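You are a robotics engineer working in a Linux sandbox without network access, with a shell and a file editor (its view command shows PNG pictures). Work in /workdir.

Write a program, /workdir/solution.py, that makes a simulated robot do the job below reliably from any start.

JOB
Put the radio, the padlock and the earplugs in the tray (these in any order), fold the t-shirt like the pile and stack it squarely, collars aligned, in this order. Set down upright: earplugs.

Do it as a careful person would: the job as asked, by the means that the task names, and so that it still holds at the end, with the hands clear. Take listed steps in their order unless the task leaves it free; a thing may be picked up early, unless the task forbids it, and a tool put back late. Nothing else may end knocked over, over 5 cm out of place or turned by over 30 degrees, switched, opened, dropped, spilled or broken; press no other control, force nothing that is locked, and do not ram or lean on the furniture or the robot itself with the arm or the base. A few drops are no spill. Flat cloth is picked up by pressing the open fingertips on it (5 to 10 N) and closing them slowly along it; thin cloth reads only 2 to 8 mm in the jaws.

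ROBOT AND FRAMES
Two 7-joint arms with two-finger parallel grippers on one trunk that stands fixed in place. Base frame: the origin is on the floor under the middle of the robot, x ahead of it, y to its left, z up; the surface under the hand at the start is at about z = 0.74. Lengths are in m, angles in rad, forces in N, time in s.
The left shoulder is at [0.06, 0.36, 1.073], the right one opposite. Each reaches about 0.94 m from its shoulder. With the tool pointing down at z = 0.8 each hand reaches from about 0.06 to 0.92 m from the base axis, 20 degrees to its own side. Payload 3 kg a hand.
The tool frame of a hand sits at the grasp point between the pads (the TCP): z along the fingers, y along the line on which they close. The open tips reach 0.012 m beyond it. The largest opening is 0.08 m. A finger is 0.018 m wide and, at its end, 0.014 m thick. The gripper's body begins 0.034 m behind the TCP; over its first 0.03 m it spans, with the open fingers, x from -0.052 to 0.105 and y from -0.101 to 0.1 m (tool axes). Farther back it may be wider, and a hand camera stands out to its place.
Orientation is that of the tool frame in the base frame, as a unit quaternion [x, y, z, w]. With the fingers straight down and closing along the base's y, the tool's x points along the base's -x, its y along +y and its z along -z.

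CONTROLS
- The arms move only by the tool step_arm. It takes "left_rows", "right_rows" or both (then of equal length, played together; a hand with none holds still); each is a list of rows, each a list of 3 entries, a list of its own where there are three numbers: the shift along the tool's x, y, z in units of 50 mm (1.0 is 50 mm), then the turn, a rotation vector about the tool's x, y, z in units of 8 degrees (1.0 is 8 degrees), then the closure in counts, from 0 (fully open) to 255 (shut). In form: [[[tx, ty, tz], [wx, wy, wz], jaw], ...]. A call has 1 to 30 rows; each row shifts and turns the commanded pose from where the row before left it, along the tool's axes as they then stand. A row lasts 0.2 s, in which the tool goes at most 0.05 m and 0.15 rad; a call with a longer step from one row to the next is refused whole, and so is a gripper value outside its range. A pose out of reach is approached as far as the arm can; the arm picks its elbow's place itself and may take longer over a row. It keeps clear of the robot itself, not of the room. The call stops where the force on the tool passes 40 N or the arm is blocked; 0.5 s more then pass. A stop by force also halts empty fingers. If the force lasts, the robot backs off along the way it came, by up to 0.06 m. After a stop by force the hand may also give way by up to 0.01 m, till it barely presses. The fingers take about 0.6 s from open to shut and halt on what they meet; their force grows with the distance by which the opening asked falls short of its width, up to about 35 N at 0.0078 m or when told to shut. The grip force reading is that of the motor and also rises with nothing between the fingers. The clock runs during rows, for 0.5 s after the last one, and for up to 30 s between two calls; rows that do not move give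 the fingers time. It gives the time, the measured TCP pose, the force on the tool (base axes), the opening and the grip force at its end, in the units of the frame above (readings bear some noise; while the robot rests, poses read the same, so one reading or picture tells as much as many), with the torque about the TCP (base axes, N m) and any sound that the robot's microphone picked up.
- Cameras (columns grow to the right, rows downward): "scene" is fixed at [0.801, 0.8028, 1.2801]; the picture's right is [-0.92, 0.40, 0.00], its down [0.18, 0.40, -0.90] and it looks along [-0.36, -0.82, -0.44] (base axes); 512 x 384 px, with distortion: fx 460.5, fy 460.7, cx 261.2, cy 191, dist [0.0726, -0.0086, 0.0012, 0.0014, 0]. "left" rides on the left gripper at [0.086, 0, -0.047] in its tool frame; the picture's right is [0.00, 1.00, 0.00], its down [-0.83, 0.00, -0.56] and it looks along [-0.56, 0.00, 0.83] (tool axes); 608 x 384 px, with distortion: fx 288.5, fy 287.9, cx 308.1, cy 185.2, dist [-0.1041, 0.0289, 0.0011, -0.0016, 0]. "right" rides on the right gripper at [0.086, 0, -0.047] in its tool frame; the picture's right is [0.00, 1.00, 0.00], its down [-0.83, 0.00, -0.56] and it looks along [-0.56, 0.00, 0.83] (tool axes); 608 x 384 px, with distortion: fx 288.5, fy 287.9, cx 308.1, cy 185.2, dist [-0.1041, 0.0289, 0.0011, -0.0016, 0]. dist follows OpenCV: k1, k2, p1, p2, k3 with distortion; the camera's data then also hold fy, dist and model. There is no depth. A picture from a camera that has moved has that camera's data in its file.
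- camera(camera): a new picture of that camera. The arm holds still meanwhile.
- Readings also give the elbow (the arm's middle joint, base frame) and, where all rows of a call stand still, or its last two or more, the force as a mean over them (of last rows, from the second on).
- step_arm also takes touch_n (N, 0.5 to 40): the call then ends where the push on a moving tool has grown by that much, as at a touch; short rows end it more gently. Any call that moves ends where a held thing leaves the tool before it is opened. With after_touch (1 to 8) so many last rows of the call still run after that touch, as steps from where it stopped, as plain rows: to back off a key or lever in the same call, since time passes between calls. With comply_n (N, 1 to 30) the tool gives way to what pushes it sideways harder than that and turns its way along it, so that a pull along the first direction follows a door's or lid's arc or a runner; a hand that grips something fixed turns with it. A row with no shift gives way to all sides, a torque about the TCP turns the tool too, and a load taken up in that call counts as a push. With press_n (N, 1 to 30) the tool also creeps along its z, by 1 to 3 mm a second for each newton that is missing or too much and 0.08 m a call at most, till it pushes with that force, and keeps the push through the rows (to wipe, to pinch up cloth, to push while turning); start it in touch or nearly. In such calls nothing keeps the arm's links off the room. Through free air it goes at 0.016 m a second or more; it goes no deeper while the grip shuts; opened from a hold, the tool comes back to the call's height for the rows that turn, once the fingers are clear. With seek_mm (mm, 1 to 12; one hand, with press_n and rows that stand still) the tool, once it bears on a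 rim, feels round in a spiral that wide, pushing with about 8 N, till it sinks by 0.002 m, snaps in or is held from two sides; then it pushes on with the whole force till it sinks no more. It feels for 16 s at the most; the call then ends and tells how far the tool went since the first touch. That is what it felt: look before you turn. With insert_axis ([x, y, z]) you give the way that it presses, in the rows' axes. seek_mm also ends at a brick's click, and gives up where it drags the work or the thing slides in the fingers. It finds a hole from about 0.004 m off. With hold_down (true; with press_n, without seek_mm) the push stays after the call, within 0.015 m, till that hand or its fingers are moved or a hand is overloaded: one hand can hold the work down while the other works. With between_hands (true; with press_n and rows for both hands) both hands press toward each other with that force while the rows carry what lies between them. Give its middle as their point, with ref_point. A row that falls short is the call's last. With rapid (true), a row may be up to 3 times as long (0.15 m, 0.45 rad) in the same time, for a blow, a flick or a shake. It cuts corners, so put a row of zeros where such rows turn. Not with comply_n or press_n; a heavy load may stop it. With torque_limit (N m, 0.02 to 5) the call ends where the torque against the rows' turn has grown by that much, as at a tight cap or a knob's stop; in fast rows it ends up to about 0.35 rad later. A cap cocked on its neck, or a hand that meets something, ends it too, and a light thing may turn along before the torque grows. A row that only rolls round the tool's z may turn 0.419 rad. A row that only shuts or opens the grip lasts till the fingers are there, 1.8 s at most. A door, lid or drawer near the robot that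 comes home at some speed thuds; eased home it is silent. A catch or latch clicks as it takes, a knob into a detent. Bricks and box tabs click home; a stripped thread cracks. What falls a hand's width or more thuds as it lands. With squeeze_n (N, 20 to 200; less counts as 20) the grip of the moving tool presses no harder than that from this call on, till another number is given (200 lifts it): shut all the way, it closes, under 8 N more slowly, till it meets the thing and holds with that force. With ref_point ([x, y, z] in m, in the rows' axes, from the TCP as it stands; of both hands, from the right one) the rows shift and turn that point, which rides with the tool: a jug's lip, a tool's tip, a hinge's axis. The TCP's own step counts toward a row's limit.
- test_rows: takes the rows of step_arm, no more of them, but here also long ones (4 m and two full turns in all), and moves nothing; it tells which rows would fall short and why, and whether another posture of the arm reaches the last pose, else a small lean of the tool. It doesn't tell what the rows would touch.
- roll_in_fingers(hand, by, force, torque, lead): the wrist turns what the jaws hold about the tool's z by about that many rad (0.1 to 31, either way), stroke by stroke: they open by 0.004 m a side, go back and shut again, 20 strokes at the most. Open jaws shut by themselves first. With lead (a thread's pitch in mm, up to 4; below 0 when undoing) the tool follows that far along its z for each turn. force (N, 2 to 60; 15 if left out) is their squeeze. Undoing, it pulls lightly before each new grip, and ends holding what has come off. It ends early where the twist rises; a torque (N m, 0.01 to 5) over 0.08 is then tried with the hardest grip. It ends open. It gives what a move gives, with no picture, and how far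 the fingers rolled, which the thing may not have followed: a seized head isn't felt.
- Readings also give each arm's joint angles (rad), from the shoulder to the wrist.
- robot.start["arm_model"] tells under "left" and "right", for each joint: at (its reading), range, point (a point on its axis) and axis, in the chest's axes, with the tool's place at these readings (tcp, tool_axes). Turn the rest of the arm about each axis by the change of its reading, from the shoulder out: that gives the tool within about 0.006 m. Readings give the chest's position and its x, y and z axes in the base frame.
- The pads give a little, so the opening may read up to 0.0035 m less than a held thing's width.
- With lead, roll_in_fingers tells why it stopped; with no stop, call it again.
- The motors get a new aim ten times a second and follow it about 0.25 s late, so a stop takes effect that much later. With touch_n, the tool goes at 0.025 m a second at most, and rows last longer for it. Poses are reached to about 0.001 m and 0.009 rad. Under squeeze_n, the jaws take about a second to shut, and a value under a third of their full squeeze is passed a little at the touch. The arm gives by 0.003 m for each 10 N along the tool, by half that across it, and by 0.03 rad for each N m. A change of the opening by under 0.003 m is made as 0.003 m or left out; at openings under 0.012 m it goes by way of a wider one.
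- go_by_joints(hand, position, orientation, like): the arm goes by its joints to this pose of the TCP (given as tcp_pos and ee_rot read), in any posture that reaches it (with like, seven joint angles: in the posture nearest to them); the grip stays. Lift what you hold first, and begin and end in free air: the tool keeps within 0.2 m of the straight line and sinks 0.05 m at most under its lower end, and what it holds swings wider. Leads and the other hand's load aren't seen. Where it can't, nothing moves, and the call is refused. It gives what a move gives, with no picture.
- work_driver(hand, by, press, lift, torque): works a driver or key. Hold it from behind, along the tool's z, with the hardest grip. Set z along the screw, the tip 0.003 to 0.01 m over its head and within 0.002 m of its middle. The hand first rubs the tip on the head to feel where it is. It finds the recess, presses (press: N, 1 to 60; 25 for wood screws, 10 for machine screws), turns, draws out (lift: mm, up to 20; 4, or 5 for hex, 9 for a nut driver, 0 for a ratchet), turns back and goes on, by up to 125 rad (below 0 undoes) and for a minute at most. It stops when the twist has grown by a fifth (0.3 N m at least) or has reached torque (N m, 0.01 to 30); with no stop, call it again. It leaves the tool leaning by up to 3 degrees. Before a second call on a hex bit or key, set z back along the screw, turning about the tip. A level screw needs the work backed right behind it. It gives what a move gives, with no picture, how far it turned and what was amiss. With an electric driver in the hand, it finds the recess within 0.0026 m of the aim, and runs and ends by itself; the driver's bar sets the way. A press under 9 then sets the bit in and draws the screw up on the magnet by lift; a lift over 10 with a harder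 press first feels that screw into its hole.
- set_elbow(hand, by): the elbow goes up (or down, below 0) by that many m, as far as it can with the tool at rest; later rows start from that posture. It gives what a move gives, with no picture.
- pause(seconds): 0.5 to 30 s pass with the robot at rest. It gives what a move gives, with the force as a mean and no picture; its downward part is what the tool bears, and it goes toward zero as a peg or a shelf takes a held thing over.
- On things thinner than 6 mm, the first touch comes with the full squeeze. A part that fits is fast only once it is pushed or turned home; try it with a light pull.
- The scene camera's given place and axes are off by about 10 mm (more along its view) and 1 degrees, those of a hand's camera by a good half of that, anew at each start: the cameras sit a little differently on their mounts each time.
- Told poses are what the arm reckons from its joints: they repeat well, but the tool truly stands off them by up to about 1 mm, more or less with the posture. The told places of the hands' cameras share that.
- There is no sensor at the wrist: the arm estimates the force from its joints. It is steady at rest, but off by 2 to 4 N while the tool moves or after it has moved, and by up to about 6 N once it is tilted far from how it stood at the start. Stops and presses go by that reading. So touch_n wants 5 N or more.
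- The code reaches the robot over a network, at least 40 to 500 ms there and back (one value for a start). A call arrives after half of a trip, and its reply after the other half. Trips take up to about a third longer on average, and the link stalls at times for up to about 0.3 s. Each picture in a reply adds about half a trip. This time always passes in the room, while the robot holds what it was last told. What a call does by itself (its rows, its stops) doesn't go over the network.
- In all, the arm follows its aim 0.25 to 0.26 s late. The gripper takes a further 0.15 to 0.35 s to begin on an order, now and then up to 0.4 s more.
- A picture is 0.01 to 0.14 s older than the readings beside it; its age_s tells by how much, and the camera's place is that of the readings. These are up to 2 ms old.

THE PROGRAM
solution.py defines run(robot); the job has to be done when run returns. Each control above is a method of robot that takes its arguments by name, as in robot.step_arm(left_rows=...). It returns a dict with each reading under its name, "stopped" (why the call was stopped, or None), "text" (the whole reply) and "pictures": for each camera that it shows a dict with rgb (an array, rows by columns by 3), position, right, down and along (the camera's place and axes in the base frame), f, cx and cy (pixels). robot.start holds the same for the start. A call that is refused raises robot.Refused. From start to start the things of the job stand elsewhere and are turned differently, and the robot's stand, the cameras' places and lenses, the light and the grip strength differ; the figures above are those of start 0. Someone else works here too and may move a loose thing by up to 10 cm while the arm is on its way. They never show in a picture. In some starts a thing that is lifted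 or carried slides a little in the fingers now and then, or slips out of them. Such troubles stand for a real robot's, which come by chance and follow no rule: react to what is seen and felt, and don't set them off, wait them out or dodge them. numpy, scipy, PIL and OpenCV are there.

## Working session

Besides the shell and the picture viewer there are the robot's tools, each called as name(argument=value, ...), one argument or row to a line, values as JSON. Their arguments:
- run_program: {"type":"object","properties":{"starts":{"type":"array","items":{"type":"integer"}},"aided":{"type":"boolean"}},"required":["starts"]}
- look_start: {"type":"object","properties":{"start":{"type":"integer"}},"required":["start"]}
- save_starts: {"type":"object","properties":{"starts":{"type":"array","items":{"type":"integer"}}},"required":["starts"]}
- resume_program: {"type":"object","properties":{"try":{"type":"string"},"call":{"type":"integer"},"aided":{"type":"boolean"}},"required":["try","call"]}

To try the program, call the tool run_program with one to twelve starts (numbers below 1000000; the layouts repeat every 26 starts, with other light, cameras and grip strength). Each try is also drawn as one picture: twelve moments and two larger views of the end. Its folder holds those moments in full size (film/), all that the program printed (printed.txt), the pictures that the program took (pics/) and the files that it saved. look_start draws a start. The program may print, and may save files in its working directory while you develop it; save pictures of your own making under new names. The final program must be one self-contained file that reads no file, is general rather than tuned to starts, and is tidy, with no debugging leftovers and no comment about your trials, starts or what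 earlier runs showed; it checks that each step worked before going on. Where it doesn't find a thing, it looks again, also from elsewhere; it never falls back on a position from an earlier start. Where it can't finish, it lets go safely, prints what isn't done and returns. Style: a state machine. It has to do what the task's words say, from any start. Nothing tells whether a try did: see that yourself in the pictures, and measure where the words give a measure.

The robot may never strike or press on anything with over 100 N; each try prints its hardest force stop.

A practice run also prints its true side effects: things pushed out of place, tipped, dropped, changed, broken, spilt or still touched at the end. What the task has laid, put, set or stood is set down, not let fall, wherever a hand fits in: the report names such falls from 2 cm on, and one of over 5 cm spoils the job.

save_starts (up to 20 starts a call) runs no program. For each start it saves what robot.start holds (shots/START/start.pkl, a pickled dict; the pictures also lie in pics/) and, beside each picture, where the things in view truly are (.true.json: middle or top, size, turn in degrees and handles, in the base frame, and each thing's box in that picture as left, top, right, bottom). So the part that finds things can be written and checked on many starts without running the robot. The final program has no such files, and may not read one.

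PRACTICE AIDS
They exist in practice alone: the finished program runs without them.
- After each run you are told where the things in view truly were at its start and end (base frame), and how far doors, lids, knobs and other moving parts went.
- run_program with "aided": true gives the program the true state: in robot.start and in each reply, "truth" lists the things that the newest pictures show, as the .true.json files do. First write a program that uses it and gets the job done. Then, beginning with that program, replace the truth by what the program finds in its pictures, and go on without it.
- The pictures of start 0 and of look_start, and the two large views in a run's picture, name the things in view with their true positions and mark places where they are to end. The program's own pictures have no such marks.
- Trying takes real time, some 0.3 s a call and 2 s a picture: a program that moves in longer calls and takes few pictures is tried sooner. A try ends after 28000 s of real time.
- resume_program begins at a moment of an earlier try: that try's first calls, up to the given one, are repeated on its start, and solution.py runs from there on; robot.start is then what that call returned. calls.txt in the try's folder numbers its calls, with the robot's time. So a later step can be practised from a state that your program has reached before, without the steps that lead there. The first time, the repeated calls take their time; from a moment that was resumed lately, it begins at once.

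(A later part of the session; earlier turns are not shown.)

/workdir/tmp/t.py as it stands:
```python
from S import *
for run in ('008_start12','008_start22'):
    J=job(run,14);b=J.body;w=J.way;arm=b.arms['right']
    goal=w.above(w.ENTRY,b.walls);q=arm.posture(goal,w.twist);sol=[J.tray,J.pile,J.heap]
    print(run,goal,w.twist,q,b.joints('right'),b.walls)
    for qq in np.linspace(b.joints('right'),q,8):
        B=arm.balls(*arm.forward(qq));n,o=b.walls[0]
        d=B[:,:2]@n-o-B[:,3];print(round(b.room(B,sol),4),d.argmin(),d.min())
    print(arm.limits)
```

View /workdir/tmp/a.png

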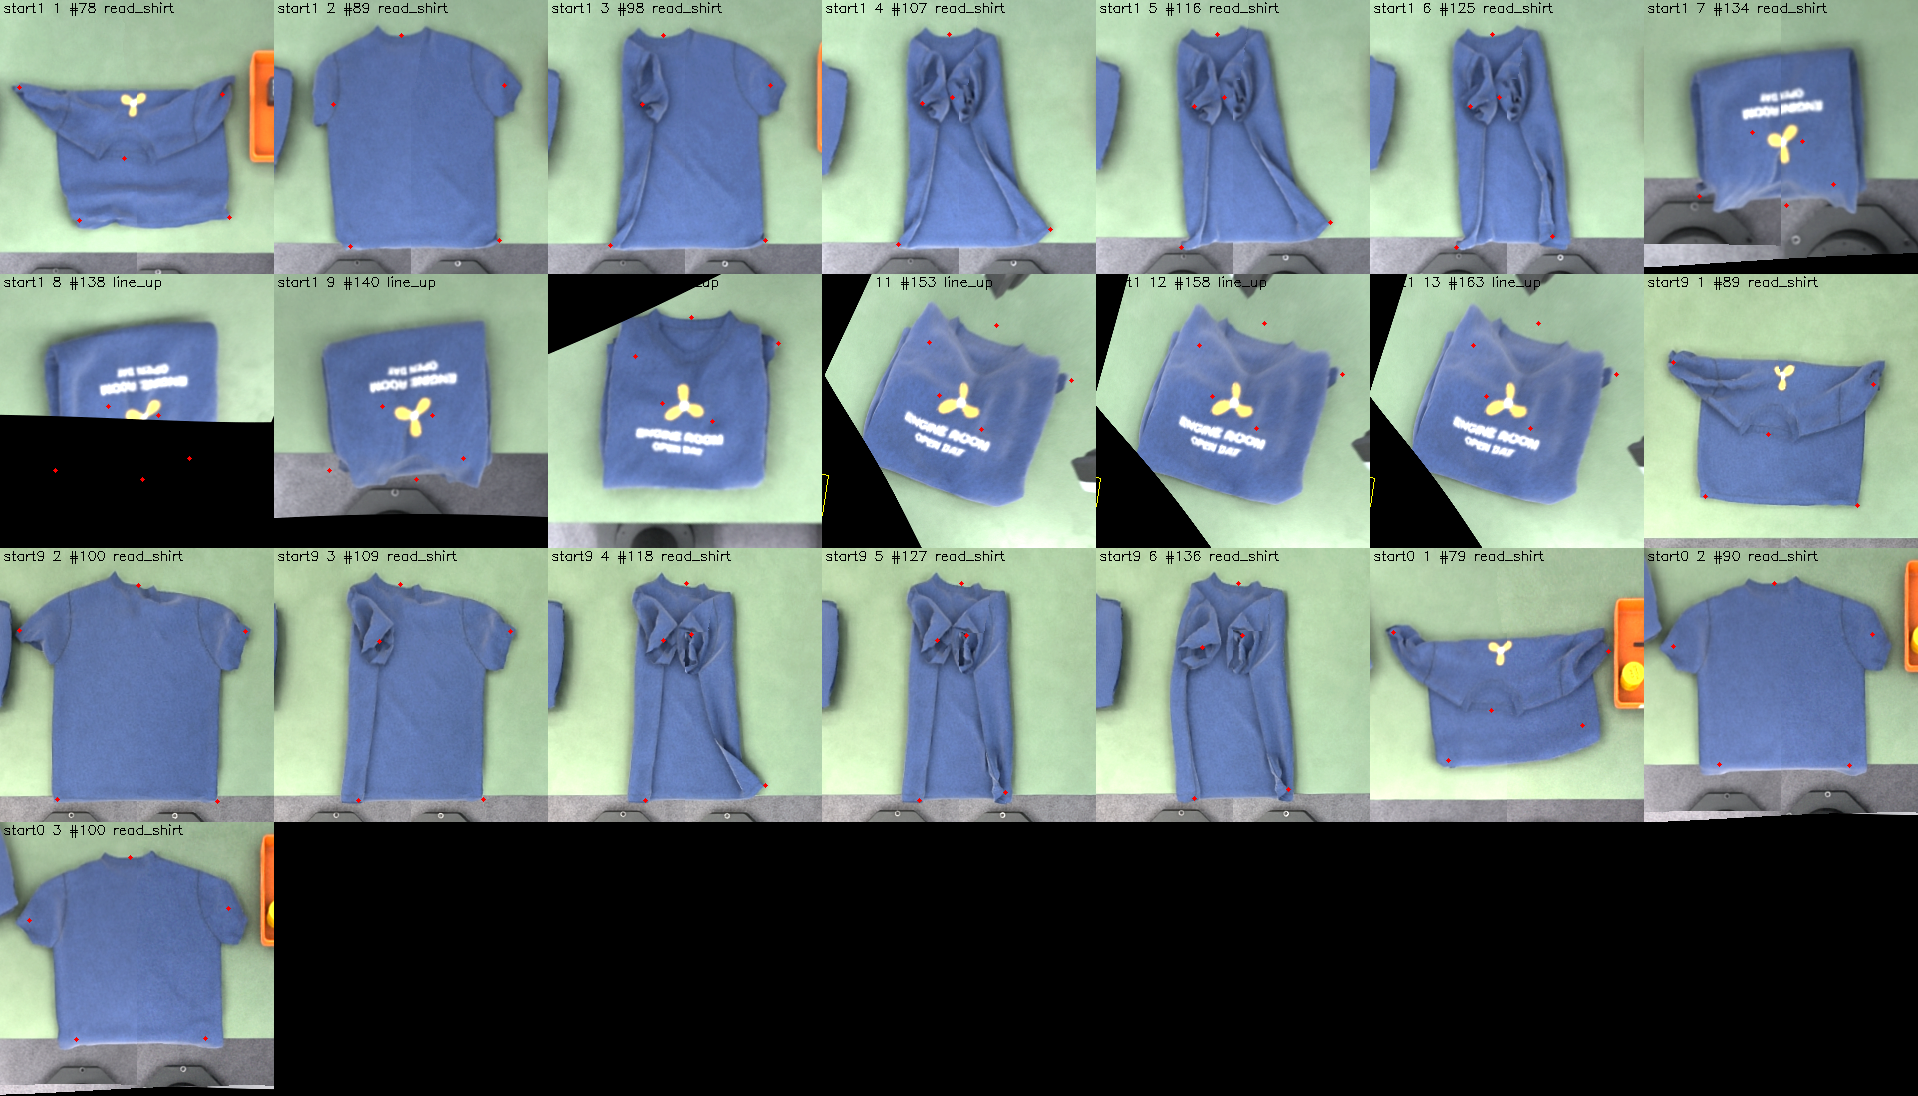

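```bash
cd /workdir && wc -l src/*.py dev/dbg.py dev/t.py && cat src/a_head.py src/b_view.py src/c_arm.py
```

```text
  123 src/a_head.py
  235 src/b_view.py
  259 src/c_arm.py
  240 src/d_scene.py
  120 src/e_items.py
  101 src/f_shirt.py
   85 src/g_cloth.py
  274 src/j_job.py
  266 src/k_shirt.py
    4 src/z_run.py
   83 dev/dbg.py
   22 dev/t.py
 1812 total
"""Put the radio, padlock and earplugs in the tray, then fold the t-shirt and stack it on the pile."""
import itertools
import math
import time
from collections import Counter

import cv2
import numpy as np
from scipy import ndimage
from scipy.optimize import least_squares, minimize
from scipy.spatial.transform import Rotation

HANDS = ("left", "right")
OTHER = {"left": "right", "right": "left"}
SIDE = {"left": 1.0, "right": -1.0}
TABLE_Z = 0.74
UP = np.array([0.0, 0.0, 1.0])
FINGERS_DOWN = np.diag([-1.0, 1.0, -1.0])
QUARTER = math.pi / 2


class Trouble(Exception):
    """A step could not be carried out."""


# ---------------------------------------------------------------- geometry

def turn(vector):
    """Rotation matrix of a rotation vector."""
    x, y, z = vector
    angle = math.sqrt(x * x + y * y + z * z)
    if angle < 1e-15:
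        return np.eye(3)
    k = np.array([[0.0, -z, y], [z, 0.0, -x], [-y, x, 0.0]]) / angle
    return np.eye(3) + math.sin(angle) * k + (1 - math.cos(angle)) * (k @ k)


def turn_vector(matrix):
    return Rotation.from_matrix(matrix).as_rotvec()


def wrap(angle, period=2 * math.pi):
    return (angle + period / 2) % period - period / 2


def heading(angle):
    return np.array([math.cos(angle), math.sin(angle)])


def angle_of(v):
    return math.atan2(v[1], v[0])


def unit(v):
    return np.asarray(v, float) / max(np.linalg.norm(v), 1e-9)


def left_of(v):
    return np.array([-v[1], v[0]])


def at(xy, height):
    """The point over xy at a height above the table."""
    return np.array([xy[0], xy[1], TABLE_Z + height])


def pose(xy, height, yaw=0.0, pitch=0.0, roll=0.0):
    """Fingers down, the camera looking along yaw; pitch swings the fingers the way it looks, roll to its left."""
    return np.array([xy[0], xy[1], TABLE_Z + height, yaw, pitch, roll])


def raised(p, height):
    """The same pose at another height above the table."""
    return np.r_[p[:2], TABLE_Z + height, p[3:]]


def tool_axes(p):
    return turn((0, 0, p[3])) @ turn((p[5], -p[4], 0)) @ FINGERS_DOWN


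def rectangle(centre, angle, half):
    along = heading(angle)
    return np.array([centre + i * half[0] * along + j * half[1] * left_of(along)
                     for i, j in ((1, 1), (-1, 1), (-1, -1), (1, -1))])


def disk(radius):
    r = max(1, int(round(radius)))
    return cv2.getStructuringElement(cv2.MORPH_ELLIPSE, (2 * r + 1, 2 * r + 1))


def opened(mask, radius):
    return cv2.morphologyEx(mask.astype(np.uint8), cv2.MORPH_OPEN, disk(radius)) > 0


def closed(mask, radius):
    return cv2.morphologyEx(mask.astype(np.uint8), cv2.MORPH_CLOSE, disk(radius)) > 0


def grown(mask, radius):
    return cv2.distanceTransform((~mask).astype(np.uint8), cv2.DIST_L2, 5) <= radius + 0.01


def shrunk(mask, radius):
    return ~grown(~mask, radius)


def filled(mask):
    outlines, _ = cv2.findContours(mask.astype(np.uint8), cv2.RETR_EXTERNAL, cv2.CHAIN_APPROX_SIMPLE)
    return cv2.drawContours(np.zeros(mask.shape, np.uint8), outlines, -1, 1, cv2.FILLED) > 0


def hull(mask):
    outline = cv2.convexHull(cv2.findNonZero(mask.astype(np.uint8)))
    return cv2.fillConvexPoly(np.zeros(mask.shape, np.uint8), outline, 1) > 0


def blobs(mask, least=1):
    """The connected parts of a mask with at least so many pixels, largest first."""
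    count, labels, stats, _ = cv2.connectedComponentsWithStats(mask.astype(np.uint8))
    order = sorted(range(1, count), key=lambda i: -stats[i, cv2.CC_STAT_AREA])
    return [labels == i for i in order if stats[i, cv2.CC_STAT_AREA] >= least]


# ---------------------------------------------------------------- pictures

class Grid:
    """A top view of a patch of table: rows run along x, columns along y."""

    def __init__(self, low, high, step):
        self.low, self.step = np.array(low, float), step
        xs, ys = (np.arange(low[i], high[i], step) for i in (0, 1))
        self.xy = np.stack(np.meshgrid(xs, ys, indexing="ij"), -1)
        self.shape = self.xy.shape[:2]

    @classmethod
    def around(cls, centre, half, step):
        return cls(np.asarray(centre) - half, np.asarray(centre) + half, step)

    def cell(self, xy):
        return (np.asarray(xy) - self.low) / self.step

    def read(self, field, xy, outside=0.0):
        cells = np.moveaxis(self.cell(xy).reshape(-1, 2), -1, 0)
        values = ndimage.map_coordinates(field.astype(np.float32, copy=False), cells, order=1, cval=outside)
        return values.reshape(np.shape(xy)[:-1])

    def area(self, mask):
        return float(mask.sum()) * self.step ** 2

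    def fill(self, polygon):
        mask = np.zeros(self.shape, np.uint8)
        cv2.fillPoly(mask, [np.round(self.cell(polygon)[:, ::-1] * 16).astype(np.int32)], 1, shift=4)
        return mask > 0

    def outline(self, mask):
        """The outer contour of a blob, anticlockwise, as table coordinates."""
        found, _ = cv2.findContours(mask.astype(np.uint8), cv2.RETR_EXTERNAL, cv2.CHAIN_APPROX_NONE)
        points = self.low + max(found, key=len)[:, 0, ::-1] * self.step
        return points if cv2.contourArea(points.astype(np.float32), True) > 0 else points[::-1]

    def depth(self, mask):
        """Signed distance to the mask's border, positive inside."""
        inside = cv2.distanceTransform(mask.astype(np.uint8), cv2.DIST_L2, 5)
        outside = cv2.distanceTransform((~mask).astype(np.uint8), cv2.DIST_L2, 5)
        return np.clip(np.where(mask, inside - 0.5, 0.5 - outside) * self.step, -2, 2).astype(np.float32)


class View:
    """A hand camera's picture with its lens model and its colours relative to the table's green."""

    def __init__(self, picture, hand, gap=0.08, green=None):
        self.hand = hand
        self.rgb = np.ascontiguousarray(picture["rgb"])
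        u, _, vt = np.linalg.svd(np.array([picture[k] for k in ("right", "down", "along")], float).T)
        self.told = np.array(picture["position"], float), u @ vt
        self.mount(np.zeros(6))
        self.lens = np.array([[picture["f"], 0, picture["cx"]],
                              [0, picture.get("fy", picture["f"]), picture["cy"]], [0, 0, 1.0]])
        self.dist = np.array(picture.get("dist", np.zeros(5)), float)
        self.clear = ~self.fingers(gap)
        self.colour = self.log_colour(self.rgb)
        self.green = self.table_colour(green)

    def mount(self, error):
        """Apply the shift and turn by which the camera sits off its told place."""
        self.position = self.told[0] + self.told[1] @ error[:3]
        self.axes = self.told[1] @ turn(error[3:])

    def fingers(self, gap):
        mask = np.zeros(self.rgb.shape[:2], np.uint8)
        mount = np.array([[0, -0.827, -0.562], [1, 0, 0], [0, -0.562, 0.827]])
        for side in (-1, 1):
            corners = [(x, side * (gap / 2 + y), z) for x in (-0.017, 0.017)
                       for y, z in ((-0.007, 0.018), (0.022, 0.018), (-0.007, -0.015), (0.02, -0.04), (0.047, -0.04))]
            rays = (np.array(corners) - (0.086, 0, -0.047)) @ mount
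            cv2.fillConvexPoly(mask, cv2.convexHull(self.pixels(rays).astype(np.int32)), 1)
        return mask > 0

    @staticmethod
    def log_colour(rgb):
        """Red over green, blue over green and brightness, all as logarithms."""
        log = np.log(cv2.GaussianBlur(rgb.astype(np.float32), (0, 0), 0.8) + 4)
        return np.stack([log[..., 0] - log[..., 1], log[..., 2] - log[..., 1], log.mean(-1)], -1)

    def hide(self, points):
        """Mark what lies behind the body that these points span as not seen."""
        pixels = self.project(points)
        pixels = pixels[pixels[:, 0] != -1000].astype(np.int32)
        if len(pixels) > 2:
            self.clear &= cv2.fillConvexPoly(np.zeros(self.clear.shape, np.uint8), cv2.convexHull(pixels), 1) == 0

    def hide_ball(self, centre, radius):
        sight = unit(centre - self.position)
        side = unit(np.cross(sight, self.axes[:, 1]))
        self.hide([centre + radius * turn(a * sight) @ side for a in np.arange(12) * math.pi / 6])

    def table_colour(self, fallback):
        red, blue = self.colour[..., 0], self.colour[..., 1]
        guess = self.clear & (red < -0.06) & (red > -0.4) & (blue < -0.06) & (blue > -0.45)
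        if guess.sum() < 4000:
            return np.array([-0.16, -0.18, 4.5]) if fallback is None else fallback
        return np.median(self.colour[guess], 0)

    def pixels(self, rays):
        depth = np.maximum(rays[..., 2], 1e-3)
        x, y = rays[..., 0] / depth, rays[..., 1] / depth
        r2 = np.minimum(x * x + y * y, 3.0)
        k1, k2, p1, p2, k3 = self.dist
        gain = 1 + r2 * (k1 + r2 * (k2 + r2 * k3))
        u = x * gain + 2 * p1 * x * y + p2 * (r2 + 2 * x * x)
        v = y * gain + p1 * (r2 + 2 * y * y) + 2 * p2 * x * y
        return np.stack([u * self.lens[0, 0] + self.lens[0, 2], v * self.lens[1, 1] + self.lens[1, 2]], -1)

    def project(self, points):
        rays = (np.asarray(points, float) - self.position) @ self.axes
        pixels = self.pixels(rays)
        pixels[rays[..., 2] < 0.4 * np.linalg.norm(rays, axis=-1)] = -1000
        return pixels

    def top(self, grid, height=0.0, within=True):
        """The picture as seen from above, as if everything lay at one height."""
        return Top(self, grid, height, within)


class Top:
    """A view laid onto a grid, with masks of the colours that matter."""

    def __init__(self, view, grid, height, within):
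        self.view, self.grid, self.height = view, grid, height
        points = np.dstack([grid.xy, np.full(grid.shape, TABLE_Z + height)])
        pixels = view.project(points).astype(np.float32)
        self.seen = (cv2.remap(view.clear.astype(np.float32), pixels, None, cv2.INTER_LINEAR) > 0.99) & within
        colour = cv2.remap(view.colour, pixels, None, cv2.INTER_LINEAR) - view.green.astype(np.float32)
        self.redness, self.blueness, self.light = np.moveaxis(colour, -1, 0)

    @property
    def table(self):
        return self.seen & (np.abs(self.redness) < 0.085) & (np.abs(self.blueness) < 0.11)

    @property
    def blue(self):
        return self.seen & (self.blueness - self.redness > 0.27) & (self.blueness > 0.25)

    @property
    def orange(self):
        return self.seen & (self.redness > 0.55) & (self.blueness < -0.2)

    @property
    def red(self):
        return self.seen & (self.redness > 0.48) & (self.blueness > -0.05)

    @property
    def yellow(self):
        return self.seen & (self.redness > 0.17) & (self.redness < 0.55) & (self.blueness < -0.3)

    @property
    def grey(self):
        return (self.seen & (self.blueness > 0.1) & (self.redness > 0.04) & (self.redness < 0.4)
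                & (self.blueness - self.redness < 0.22))


def radio_mask(top):
    """Dull grey blobs, made whole across the display, which is as green as the table."""
    step = top.grid.step
    plain = top.seen & ~top.table & ~grown(top.blue | top.yellow | top.seen & (top.redness > 0.45), 2)
    mask = np.zeros_like(plain)
    for part in blobs(closed(opened(closed(plain, 0.002 / step), 0.006 / step), 0.019 / step), 0.001 / step ** 2):
        if np.median(top.light[part]) < 0.15 and top.grey[part].mean() > 0.4:
            mask |= hull(part) if top.grid.area(part) < 0.009 else part
    return mask


def padlock_mask(top):
    """Red with what it encloses; in the tray, whose glow reddens other things, only strong red counts."""
    red = top.red & ((top.redness > 0.75) | ~grown(opened(top.orange, 2), 0.02 / top.grid.step))
    return filled(closed(red, 0.013 / top.grid.step))


def earplugs_mask(top):
    return filled(closed(top.yellow, 0.004 / top.grid.step))


def tray_mask(top):
    return filled(closed(top.orange, 0.004 / top.grid.step))


def table_pattern(top):
    """The faint mottling of the bare table, and where it can be seen."""
    bare = shrunk(closed(top.table, 1), 5)
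    weight = bare.astype(np.float32)

    def mean(sigma):
        return cv2.GaussianBlur(top.light * weight, (0, 0), sigma) / (cv2.GaussianBlur(weight, (0, 0), sigma) + 1e-4)

    fine = mean(1.0) - 2 * mean(5.0) + mean(7.0)
    return np.clip(fine, -0.015, 0.015) * weight, bare


def calibrate(views, grid):
    """Find how each hand's camera sits off its told place, by matching the table's mottling between views."""
    patterns = [table_pattern(v.top(grid)) for v in views]
    size, slack, matches = 32, 9, []
    for (i, (first, first_ok)), (j, (second, second_ok)) in itertools.combinations(enumerate(patterns), 2):
        both = first_ok & second_ok
        for r in range(slack, grid.shape[0] - size - slack, size // 2):
            for c in range(slack, grid.shape[1] - size - slack, size // 2):
                if both[r:r + size, c:c + size].mean() < 0.7:
                    continue
                score = cv2.matchTemplate(second[r - slack:r + size + slack, c - slack:c + size + slack],
                                          first[r:r + size, c:c + size], cv2.TM_CCOEFF_NORMED)
                a, b = np.unravel_index(score.argmax(), score.shape)
                if score[a, b] < 0.4 or not (0 < a < 2 * slack and 0 < b < 2 * slack):
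                    continue
                peak = [(lo - hi) / (2 * (lo + hi - 2 * score[a, b]) - 1e-9)
                        for lo, hi in ((score[a - 1, b], score[a + 1, b]), (score[a, b - 1], score[a, b + 1]))]
                here = grid.xy[r, c] + (size - 1) / 2 * grid.step
                matches.append((i, j, *here, *(here + (np.array([a, b]) - slack + peak) * grid.step), score[a, b]))
    if len(matches) < 12:
        return {h: np.zeros(6) for h in HANDS}
    matches = np.array(matches)
    pairs = matches[:, :2].astype(int)
    spots = np.dstack([matches[:, 2:6].reshape(-1, 2, 2), np.full(pairs.shape, TABLE_Z)])
    origins, frames = np.array([v.position for v in views]), np.array([v.axes for v in views])
    rays = np.einsum("nka,nkab->nkb", spots - origins[pairs], frames[pairs])
    spread = np.tile([0.004] * 3 + [0.008] * 3, 2)

    def misfit(x):
        error = dict(zip(HANDS, (x * spread).reshape(2, 6)))
        origin = np.array([v.told[0] + v.told[1] @ error[v.hand][:3] for v in views])[pairs]
        way = np.einsum("nkab,nkb->nka", np.array([v.told[1] @ turn(error[v.hand][3:]) for v in views])[pairs], rays)
        hits = origin[..., :2] + way[..., :2] * ((TABLE_Z - origin[..., 2]) / way[..., 2])[..., None]
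        gap = (hits[:, 0] - hits[:, 1]) / 0.0015
        return np.r_[(gap * matches[:, 6:] / (1 + (gap ** 2).sum(1, keepdims=True)) ** 0.3).ravel(), 0.7 * x]

    x = least_squares(misfit, np.zeros(12), loss="soft_l1").x
    return dict(zip(HANDS, (x * spread).reshape(2, 6)))



# ---------------------------------------------------------------- arms

class Arm:
    """One arm's kinematics, to foresee whether it reaches a pose and where its links will pass."""

    SPAN = 0.692
    HAND_BALLS = np.array([(x, y, -0.05, 0.017) for x in (-0.017, 0.017) for y in (-0.086, 0.086)]
                          + [(0, y, -0.08, 0.032) for y in (-0.07, 0.07)]
                          + [(0.088, 0, -0.055, 0.022), (-0.032, 0, -0.058, 0.024), (0.05, 0, -0.125, 0.04),
                             (0, 0, -0.14, 0.055), (0, 0, -0.207, 0.062), (0, 0, -0.255, 0.05)])

    def __init__(self, model, chest, chest_axes):
        chest, chest_axes = np.array(chest), np.array(chest_axes)
        self.zero, self.limits = np.array(model["at"]), np.array(model["range"])
        self.points = chest + np.array(model["point"]) @ chest_axes
        self.axes = np.array([unit(a) for a in np.array(model["axis"]) @ chest_axes])
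        self.tcp = chest + np.array(model["tcp"]) @ chest_axes
        self.tool = (np.array(model["tool_axes"]) @ chest_axes).T
        self.shoulder = self.points[1]
        self.cross = np.array([np.cross(np.eye(3), a) for a in self.axes])

    def forward(self, joints):
        """The TCP, the tool's axes, and a point on and the direction of each joint's axis."""
        angles = (joints - self.zero)[:, None, None]
        turns = np.eye(3) + np.sin(angles) * self.cross + (1 - np.cos(angles)) * (self.cross @ self.cross)
        rotation, shift = np.eye(3), np.zeros(3)
        points, axes = np.empty((7, 3)), np.empty((7, 3))
        for i in range(7):
            points[i], axes[i] = rotation @ self.points[i] + shift, rotation @ self.axes[i]
            rotation = rotation @ turns[i]
            shift = points[i] - rotation @ self.points[i]
        return rotation @ self.tcp + shift, rotation @ self.tool, points, axes

    def advance(self, joints, goal, free=np.ones(7), rounds=5):
        """The joints after the least motion of the free ones to a pose, and the arm's balls there; or None."""
        axes_wanted = tool_axes(goal)
        for _ in range(rounds):
            tcp, tool, points, axes = self.forward(joints)
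            spin = axes_wanted @ tool.T
            error = np.r_[goal[:3] - tcp, 0.5 * (spin - spin.T)[[2, 0, 1], [1, 2, 0]]]
            if np.abs(error).max() < 0.002:
                inside = (joints > self.limits[:, 0] - 0.005) & (joints < self.limits[:, 1] + 0.005)
                return (joints, self.balls(tcp, tool, points, axes)) if inside.all() else None
            jacobian = np.r_[np.cross(axes, tcp - points).T, axes.T] * free
            step = jacobian.T @ np.linalg.solve(jacobian @ jacobian.T + 1e-4 * np.eye(6), error)
            joints = joints + step * min(1.0, 0.5 / np.abs(step).max())
        return None

    def posture(self, goal, twist=0.0):
        """Joints for a pose with the elbow up, twisted to the left by so much; or None."""
        bearing = angle_of(goal[:2] - self.shoulder[:2])
        seed = np.array([bearing + twist, 0.3, -twist, 1.9, 0.0, 0.9, goal[3] - bearing])
        seed[[0, 2, 6]] *= np.sign(self.axes[[0, 2, 6], 2])
        reached = self.advance(seed, goal, np.array([1, 1, 0, 1, 1, 1, 1]), 20)
        return reached and reached[0]

    def balls(self, tcp, tool, points, axes):
        """Balls (x, y, z, radius) that wrap the hand, the forearm and the elbow."""
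        elbow, wrist = points[3], points[5]
        links = [(*elbow - 0.04 * axes[3], 0.07), (*elbow + 0.04 * axes[3], 0.07), (*(2 * elbow + wrist) / 3, 0.075),
                 (*wrist, 0.065), (*wrist - 0.075 * axes[5], 0.056), (*(elbow + 2 * wrist) / 3 - 0.07 * axes[5], 0.05)]
        return np.r_[np.c_[tcp + self.HAND_BALLS[:, :3] @ tool.T, self.HAND_BALLS[:, 3]], links]

    def wrist(self, places, p):
        """Where the wrist's centre and its bulge would be with the TCP at these places, turned like pose p."""
        along = tool_axes(p)[:, 2]
        flange = places - 0.207 * along
        back = self.shoulder - flange
        back -= (back @ along)[..., None] * along
        back /= np.linalg.norm(back, axis=-1, keepdims=True)
        return flange + 0.088 * back, flange + 0.088 * back + 0.075 * back @ np.cross(np.eye(3), along)

    def span(self, p):
        """How far the wrist's centre is from the shoulder in a pose."""
        return np.linalg.norm(self.wrist(p[:3], p)[0] - self.shoulder)

    def fits(self, places, p, walls):
        """A quick guess at whether the arm has reach and room with its TCP at these places."""
        centre, bulge = self.wrist(places, p)
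        roomy = [bulge[..., :2] @ normal - offset > 0.065 for normal, offset in walls]
        return np.all(roomy + [np.linalg.norm(centre - self.shoulder, axis=-1) < self.SPAN], 0)

    def leaned(self, p):
        """The pose with the fingers swung outward by as little as brings it within reach."""
        if self.span(p) <= self.SPAN:
            return p
        outward = np.r_[0, 0, 0, 0, heading(angle_of(p[:2] - self.shoulder[:2]) - p[3])]
        low, high = 0.0, 1.25
        for _ in range(9):
            middle = (low + high) / 2
            low, high = (low, middle) if self.span(p + middle * outward) <= self.SPAN else (middle, high)
        return p + high * outward

    def yaws(self, xy, yaw, period=2 * math.pi):
        """All yaws equal to this one up to the period that the last joint can take over xy."""
        bearing = angle_of(np.asarray(xy) - self.shoulder[:2])
        low, high = np.sort(self.limits[6] * self.axes[6, 2] / abs(self.axes[6, 2])) + bearing
        first = low + 0.1 + (yaw - low - 0.1) % period
        return list(np.arange(first, high - 0.1, period))


class Body:
    """Both arms: their readings, their moves and their cameras."""

    def __init__(self, robot):
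        self.robot, self.reply = robot, robot.start
        start = robot.start
        self.arms = {h: Arm(start["arm_model"][h], start["chest position"], start["chest axes"]) for h in HANDS}
        self.jaws = {h: self.counts(self.gap(h)) for h in HANDS}
        self.mounts = {h: np.zeros(6) for h in HANDS}
        self.greens = dict.fromkeys(HANDS)
        self.walls = []

    @staticmethod
    def counts(opening):
        return int(np.clip(round(255 * (1 - opening / 0.08)), 0, 255))

    def gap(self, hand):
        return self.reply[hand + "_finger_gap"]

    def joints(self, hand):
        return np.array(self.reply[hand + "_joint angles"], float)

    def axes(self, hand):
        return Rotation.from_quat(self.reply[hand + "_ee_rot"]).as_matrix()

    def pose(self, hand):
        axes = self.axes(hand)
        lean = unit(axes[:2, 2]) * math.acos(np.clip(-axes[2, 2], -1, 1))
        yaw = angle_of((turn((lean[1], -lean[0], 0)).T @ axes @ FINGERS_DOWN)[:, 0])
        arm = self.arms[hand]
        rough = (angle_of(self.reply[hand + "_tcp_pos"][:2] - arm.shoulder[:2])
                 + self.joints(hand)[6] * np.sign(arm.axes[6, 2]))
        yaw = rough + wrap(yaw - rough)
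        return np.r_[self.reply[hand + "_tcp_pos"], yaw, lean @ heading(yaw), lean @ left_of(heading(yaw))]

    def balls(self, hand):
        """Balls round the arm as it stands, with one for the fingers."""
        arm = self.arms[hand]
        return np.r_[arm.balls(*arm.forward(self.joints(hand))), [(*self.pose(hand)[:3], 0.02 + self.gap(hand) / 2)]]

    def view(self, picture, hand):
        view = View(picture, hand, self.gap(hand), self.greens[hand])
        view.mount(self.mounts[hand])
        for ball in self.balls(OTHER[hand]):
            view.hide_ball(ball[:3], ball[3] + 0.015)
        self.greens[hand] = view.green
        return view

    def look(self, hand):
        return self.view(self.robot.camera(camera=hand)["pictures"][hand], hand)

    def sample(self, paths, shift, spin, lean=True, starts=None):
        """Cut the hands' paths, which have equally many waypoints, into common steps no longer than given."""
        hands = list(paths)
        corners = np.array([[(starts or {}).get(h, self.pose(h)), *paths[h]] for h in hands]).swapaxes(0, 1)

        def cost(a, b):
            gap = b - a
            return max(np.linalg.norm(gap[:, :3], axis=1).max() / shift, np.linalg.norm(gap[:, 3:], axis=1).max() / spin)

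        def fitted(poses):
            return np.array([self.arms[h].leaned(p) for h, p in zip(hands, poses)]) if lean else poses

        steps, last = [], corners[0]
        for goal in corners[1:]:
            first, goal = last, fitted(goal)
            count = max(1, math.ceil(cost(first, goal) - 1e-6))
            for share in np.arange(1, count + 1) / count:
                here = fitted(first + (goal - first) * share)
                parts = max(1, math.ceil(cost(last, here) - 1e-6))
                steps += [last + (here - last) * i / parts for i in range(1, parts + 1)]
                last = here
        return {h: [s[i] for s in steps] for i, h in enumerate(hands)}

    def foresee(self, hand, path, start=None, lean=True, solids=()):
        """The least room left to walls and solids along a path, and the pose and joints at its end."""
        first, joints = start or (self.pose(hand), self.joints(hand))
        steps = self.sample({hand: path}, 0.05, 0.25, lean, {hand: first})[hand]
        rooms = []
        for step in [first] + steps:
            reached = self.arms[hand].advance(joints, step)
            if reached is None:
                return -1.0, None
            joints, balls = reached
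            rooms.append(self.room(balls, solids))
        return self.least(rooms), (steps[-1], joints)

    @staticmethod
    def least(rooms):
        """The least of these rooms, but for a first stretch on which the arm only gets out of a tight place."""
        first = next((i for i in range(1, len(rooms)) if rooms[i] < rooms[i - 1] - 0.001), len(rooms) - 1)
        return min(rooms[first:])

    def room(self, balls, solids):
        """The least room between balls and the table, the walls with what may hang on them, and solids."""
        bottoms = balls[:, 2] - balls[:, 3] - TABLE_Z
        trim = np.where(balls[:, 2] + balls[:, 3] > TABLE_Z + 0.11, 0.018, -0.008)
        return min([bottoms.min() + 0.003]
                   + [(balls[:, :2] @ normal - offset - balls[:, 3] - trim).min() for normal, offset in self.walls]
                   + [np.maximum(s.distance(balls[:, :2]) - balls[:, 3], bottoms - s.height + 0.007).min() for s in solids])

    def posture(self, hand, goal, twist, solids):
        """Joints for a pose in which the arm is clear of walls and solids; or None."""
        arm = self.arms[hand]
        joints = arm.posture(goal, twist)
        return None if joints is None or self.room(arm.balls(*arm.forward(joints)), solids) < 0.01 else joints

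    def play(self, steps, jaws, **options):
        """Send the steps as rows; tell whether the hands got to the last one."""
        count = len(next(iter(steps.values())))
        for first in range(0, count, 30):
            rows = {}
            for hand, poses in steps.items():
                place, axes = self.pose(hand)[:3], self.axes(hand)
                rows[hand + "_rows"] = []
                for p, jaw in zip(poses[first:first + 30], jaws[hand][first:]):
                    shift, spin = axes.T @ (p[:3] - place), turn_vector(axes.T @ tool_axes(p))
                    rows[hand + "_rows"].append([(shift / 0.05).tolist(), (spin / math.radians(8)).tolist(), int(jaw)])
                    place, axes, self.jaws[hand] = p[:3], tool_axes(p), int(jaw)
            self.reply = self.robot.step_arm(**rows, **options)
            ends = {h: poses[:first + 30][-1] for h, poses in steps.items()}
            if self.reply["stopped"] or any(np.linalg.norm(self.pose(h)[:3] - p[:3]) > 0.007
                                            or abs(self.pose(h)[3] - p[3]) > 0.06 for h, p in ends.items()):
                return False
        return True

    def move(self, paths, speed=0.22, spin=0.68, opening=None, lean=True, **options):
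        """Move the hands along their waypoints together; tell whether they arrived."""
        steps = self.sample(paths, 0.2 * speed, 0.2 * spin, lean)
        if speed > 0.22 or spin > 0.68:
            options["rapid"] = True
        jaws = {h: [self.jaws[h] if opening is None else self.counts(opening)] * len(steps[h]) for h in steps}
        return self.play(steps, jaws, **options)

    def travel(self, paths, **options):
        """A move through free air, which has to arrive."""
        if not self.move(paths, **options):
            raise Trouble(f"the arm did not get there ({self.reply['stopped'] or 'out of reach'})")

    def swing_room(self, hand, joints, solids=()):
        """The least room on the way to these joints when all of them turn evenly."""
        arm, first = self.arms[hand], self.joints(hand)
        way = np.linspace(first, joints, 3 + int(np.abs(joints - first).max() / 0.25))
        return self.least([self.room(arm.balls(*arm.forward(q)), solids) for q in way])

    def swing(self, hand, goal, joints):
        """Go to a pose by the joints, in the posture given."""
        self.reply = self.robot.go_by_joints(hand=hand, position=goal[:3].tolist(), like=joints.tolist(),
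                                             orientation=Rotation.from_matrix(tool_axes(goal)).as_quat().tolist())
        if self.reply["stopped"] or np.linalg.norm(self.pose(hand)[:3] - goal[:3]) > 0.01:
            raise Trouble(f"the arm did not get there ({self.reply['stopped']})")

    def grip(self, openings, rows=1, **options):
        self.jaws.update({h: self.counts(width) for h, width in openings.items()})
        still = {h + "_rows": [[[0, 0, 0], [0, 0, 0], self.jaws[h]]] * rows for h in openings}
        self.reply = self.robot.step_arm(**still, **options)
```

```bash
cd /workdir && cat src/f_shirt.py src/g_cloth.py
```

```text
# ---------------------------------------------------------------- the t-shirt

class Shirt:
    """The t-shirt as it shows from above: its outline, its tips and its straight edges."""

    LENGTH, HALF = 0.47, 0.176

    def __init__(self, views, table, centre, solids, height=0.004):
        self.grid = grid = Grid.around(centre, 0.5, 0.002)
        for view, solid in itertools.product(views, solids):
            view.hide([at(c, h) for c in rectangle(solid.centre, solid.angle, solid.half + 0.008)
                       for h in (0.0, solid.height)])
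        self.tops = [view.top(grid, height, table.covers(grid)) for view in views]
        self.seen = np.any([top.seen for top in self.tops], 0)
        bare = np.any([top.seen & ~self.fabric(top) for top in self.tops], 0)
        parts = blobs(opened(closed(self.seen & ~bare, 1), 1), 0.008 / grid.step ** 2)
        if not parts:
            raise Trouble("the t-shirt is not in view")
        self.mask = filled(parts[0])
        self.outline = grid.outline(self.mask)
        self.centre, self.area = grid.xy[self.mask].mean(0), grid.area(self.mask)

    @staticmethod
    def fabric(top):
        blue = top.seen & (top.blueness - top.redness > 0.13) & (top.blueness > 0.19)
        emblem = top.seen & (top.redness > 0.12) & (top.blueness < 0.0) & grown(opened(blue, 2), 0.02 / top.grid.step)
        return blue | grown(opened(emblem, 1), 1)

    def tips(self, radius=0.022):
        """The sharp corners of the outline, each with the direction from it into the cloth."""
        kernel = disk(radius / self.grid.step).astype(np.float32)
        cover = cv2.filter2D((self.mask | ~self.seen).astype(np.float32), -1, kernel / kernel.sum())
        cover = self.grid.read(cover, self.outline)
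        sharpest = cover == ndimage.minimum_filter1d(cover, int(0.06 / self.grid.step), mode="wrap")
        inner = self.grid.xy[self.mask]
        return [(tip, unit(inner[np.linalg.norm(inner - tip, axis=1) < radius].mean(0) - tip))
                for tip in self.outline[sharpest & (cover < 0.35)]]

    def reach(self, origin, way, offsets):
        """How far the cloth reaches from origin along way, on parallel lines so far to the left."""
        steps = np.arange(-0.3, 0.6, 0.001)
        points = origin + np.asarray(offsets)[:, None, None] * left_of(way) + steps[:, None] * way
        return np.where(self.grid.read(self.mask, points) > 0.5, steps, -0.3).max(1)

    def edge(self, origin, way, first, last):
        """A stretch of the edge that faces way: its distance, its turn and how far it strays from straight."""
        offsets = np.linspace(first, last, 24)
        reach = self.reach(origin, way, offsets)
        slope = np.median((reach[12:] - reach[:12]) / (offsets[12:] - offsets[:12]))
        rest = reach - slope * (offsets - offsets.mean())
        return np.median(rest), -math.atan(slope), np.percentile(np.abs(rest - np.median(rest)), 90)

    def body(self, inward, length):
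        """The box from the edge nearest the robot over so much of both sides; None unless all three are straight."""
        along = inward
        for _ in range(3):
            left, right = (self.outline[np.argmax(self.outline @ (side * left_of(along) - along))] for side in (1, -1))
            along = -left_of(unit(left - right))
        origin, half = (left + right) / 2, np.linalg.norm(left - right) / 2
        for _ in range(3):
            across = left_of(along)
            near = self.edge(origin, -along, -0.8 * half, 0.8 * half)
            left, right = self.edge(origin, across, -length, -0.03), self.edge(origin, -across, 0.03, length)
            origin, half = origin - near[0] * along + (left[0] - right[0]) / 2 * across, (left[0] + right[0]) / 2
            turns = np.array([near[1], left[1], right[1]])
            along = heading(angle_of(along) + np.average(turns, weights=np.square([1.6 * half, length, length])))
        if half < 0.05 or max(near[2], left[2], right[2]) > 0.018 or np.ptp(turns) > 0.5 or along @ inward < 0.6:
            return None
        end = self.reach(origin, along, np.linspace(-0.07, 0.07, 15)).max()
        return Solid(origin + end / 2 * along, angle_of(along), (end / 2, half), 0.0)

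    def printed(self):
        """The middles of the emblem and of the words, each None where it does not show."""
        marks = [lettering(top, self.mask) for top in self.tops]
        return tuple(next((m[i] for m in marks if m[i] is not None), None) for i in (0, 1))

    def neck(self, box):
        """The point midway between the collar's two tips at the far end of a box; None unless both show."""
        offsets = np.arange(-0.12, 0.1201, 0.002)
        reach = ndimage.uniform_filter1d(self.reach(box.centre, box.along, offsets), 3)
        peak = sum(np.minimum(reach - np.roll(reach, shift), 0.012) for shift in (-9, 9))
        pairs = [(min(peak[i], peak[j]) + (reach[i] + reach[j]) / 2 - np.median(reach[i + 12:j - 11]), i, j)
                 for i in range(9, 60) for j in range(i + 46, min(i + 60, len(offsets) - 9))
                 if abs(reach[i] - reach[j]) < 0.025]
        relief, i, j = max(pairs, default=(0, 0, 0))
        return box.point((reach[i] + reach[j]) / 2, (offsets[i] + offsets[j]) / 2) if relief > 0.014 else None

    def corner(self, way):
        """The point of the outline that lies farthest along way."""
        return self.outline[np.argmax(self.outline @ way)]

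    def packet(self):
        """The box of the t-shirt folded in half, pointing toward its collar; None if it is not such a packet."""
        box, (emblem, words) = box_around(self.grid, self.mask, 0.03), self.printed()
        if emblem is None or box.half.max() > 0.15 or box.half.min() < 0.085 or self.area < 3.1 * box.half.prod():
            return None
        box = box.fitted(self.grid, np.where(self.mask, 1, -1) * self.seen, free=True)
        quarters = round(wrap(angle_of(emblem - (box.centre if words is None else words)) - box.angle) / QUARTER)
        return Solid(box.centre, wrap(box.angle + quarters * QUARTER), np.roll(box.half, quarters), box.height)


class ClothMoves:
    """The ways in which the hands take, carry and push cloth."""

    def __init__(self, body):
        self.body = body

    def yaw(self, hand, places, closing, near=None):
        """A yaw at which the fingers close along a direction and the camera stays off the table at these places."""
        arm, near = self.body.arms[hand], self.body.pose(hand)[3] if near is None else near

        def cost(yaw):
            dip = max(arm.leaned(pose(xy, 0.016, yaw))[4] for xy in places)
            return abs(yaw - near) + 100 * max(0.0, dip - 0.15)

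        return min(arm.yaws(np.mean(places, 0), angle_of(closing) + QUARTER, math.pi), key=cost)

    def pinch(self, grips, opening, press=7, floor=0.0):
        """Press the open fingers on cloth and close them.

        Each hand's grip is the pose where its fingers are to meet and the way to the finger that is to do the
        moving; where that is zero, both move alike.
        """
        body = self.body
        starts = {h: p + np.r_[out * opening / 2, 0, 0, 0, 0] for h, (p, out) in grips.items()}
        body.travel({h: [raised(p, floor + 0.13), raised(p, floor + 0.06)] for h, p in starts.items()},
                    speed=0.35, spin=1.6, opening=opening)
        body.move({h: [raised(p, floor + 0.022)] for h, p in starts.items()}, speed=0.15)
        rows = {}
        for hand, (_, out) in grips.items():
            shift = body.axes(hand).T @ np.r_[-out * opening / 8, 0] / 0.05 + (0.004, 0, 0)
            closing = [[shift.tolist(), [0, 0, 0], body.counts(opening * share)] for share in (0.75, 0.5, 0.25, 0.0)]
            rows[hand + "_rows"] = ([[[0, 0, 0], [0, 0, 0], body.jaws[hand]]] * 4 + closing
                                    + [[[-0.004, 0, 0], [0, 0, 0], 255]] * 3)
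            body.jaws[hand] = 255
        body.reply = body.robot.step_arm(**rows, press_n=press)
        if not all(map(self.holds, grips)):
            raise Trouble("the fingers took no cloth")

    def holds(self, hand):
        return self.body.jaws[hand] == 255 and self.body.gap(hand) > 0.0005

    def carry(self, paths, **options):
        arrived = self.body.move(paths, **options)
        if not all(map(self.holds, paths)):
            raise Trouble("the cloth left the fingers")
        if not arrived:
            raise Trouble(f"the cloth did not arrive ({self.body.reply['stopped'] or 'out of reach'})")

    def release(self, hands, opening=0.03):
        body = self.body
        body.play({h: [body.pose(h) + (0, 0, rise, 0, 0, 0) for rise in (0.001, 0.003, 0.004)] for h in hands},
                  {h: [body.counts(opening)] * 3 for h in hands})

    def slide(self, hand, path):
        """Press the open fingers on folded cloth at the path's first pose and push it over the table along the rest."""
        body = self.body
        body.travel({hand: [raised(path[0], 0.14), raised(path[0], 0.07)]}, speed=0.35, spin=1.6, opening=0.08)
        body.move({hand: [raised(path[0], 0.024)]}, speed=0.15)
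        here = body.pose(hand)
        steps = [here] * 3 + body.sample({hand: [raised(p, here[2] - TABLE_Z) for p in path[1:]]}, 0.025, 0.14)[hand]
        body.play({hand: steps}, {hand: [0] * len(steps)}, press_n=4)
        body.travel({hand: [raised(body.pose(hand), 0.14)]})

    @staticmethod
    def arc(start, end, yaw, pitch=0.0, land=0.024, lift=0.8, count=7):
        """The way of an edge that is turned over from start to end."""
        radius = np.linalg.norm(end - start) / 2
        return [pose(start + (end - start) * (1 - math.cos(t)) / 2,
                     0.016 + lift * radius * math.sin(t) + (land - 0.016) * t / math.pi, yaw, pitch)
                for t in np.linspace(0, math.pi, count)[1:]]


class Drag:
    """How the packet is drawn onto the pile: by one corner, along its diagonal, over the pile's opposite corner."""

    def __init__(self, pile, packet, end, swing):
        """The leading corner is at the collar's end (end = 1) or the fold's (-1); the run-up is swung round by so much."""
        self.end, self.swing = end, swing
        self.lead = packet.half * (end, 1)
        self.way = pile.angle + angle_of(self.lead)
        self.entry = pile.point(*-self.lead)
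        run_up = (np.linalg.norm(self.lead) + 0.025) * heading(self.way + swing)
        self.start = Solid(self.entry - run_up, pile.angle + swing, packet.half, packet.height)
```

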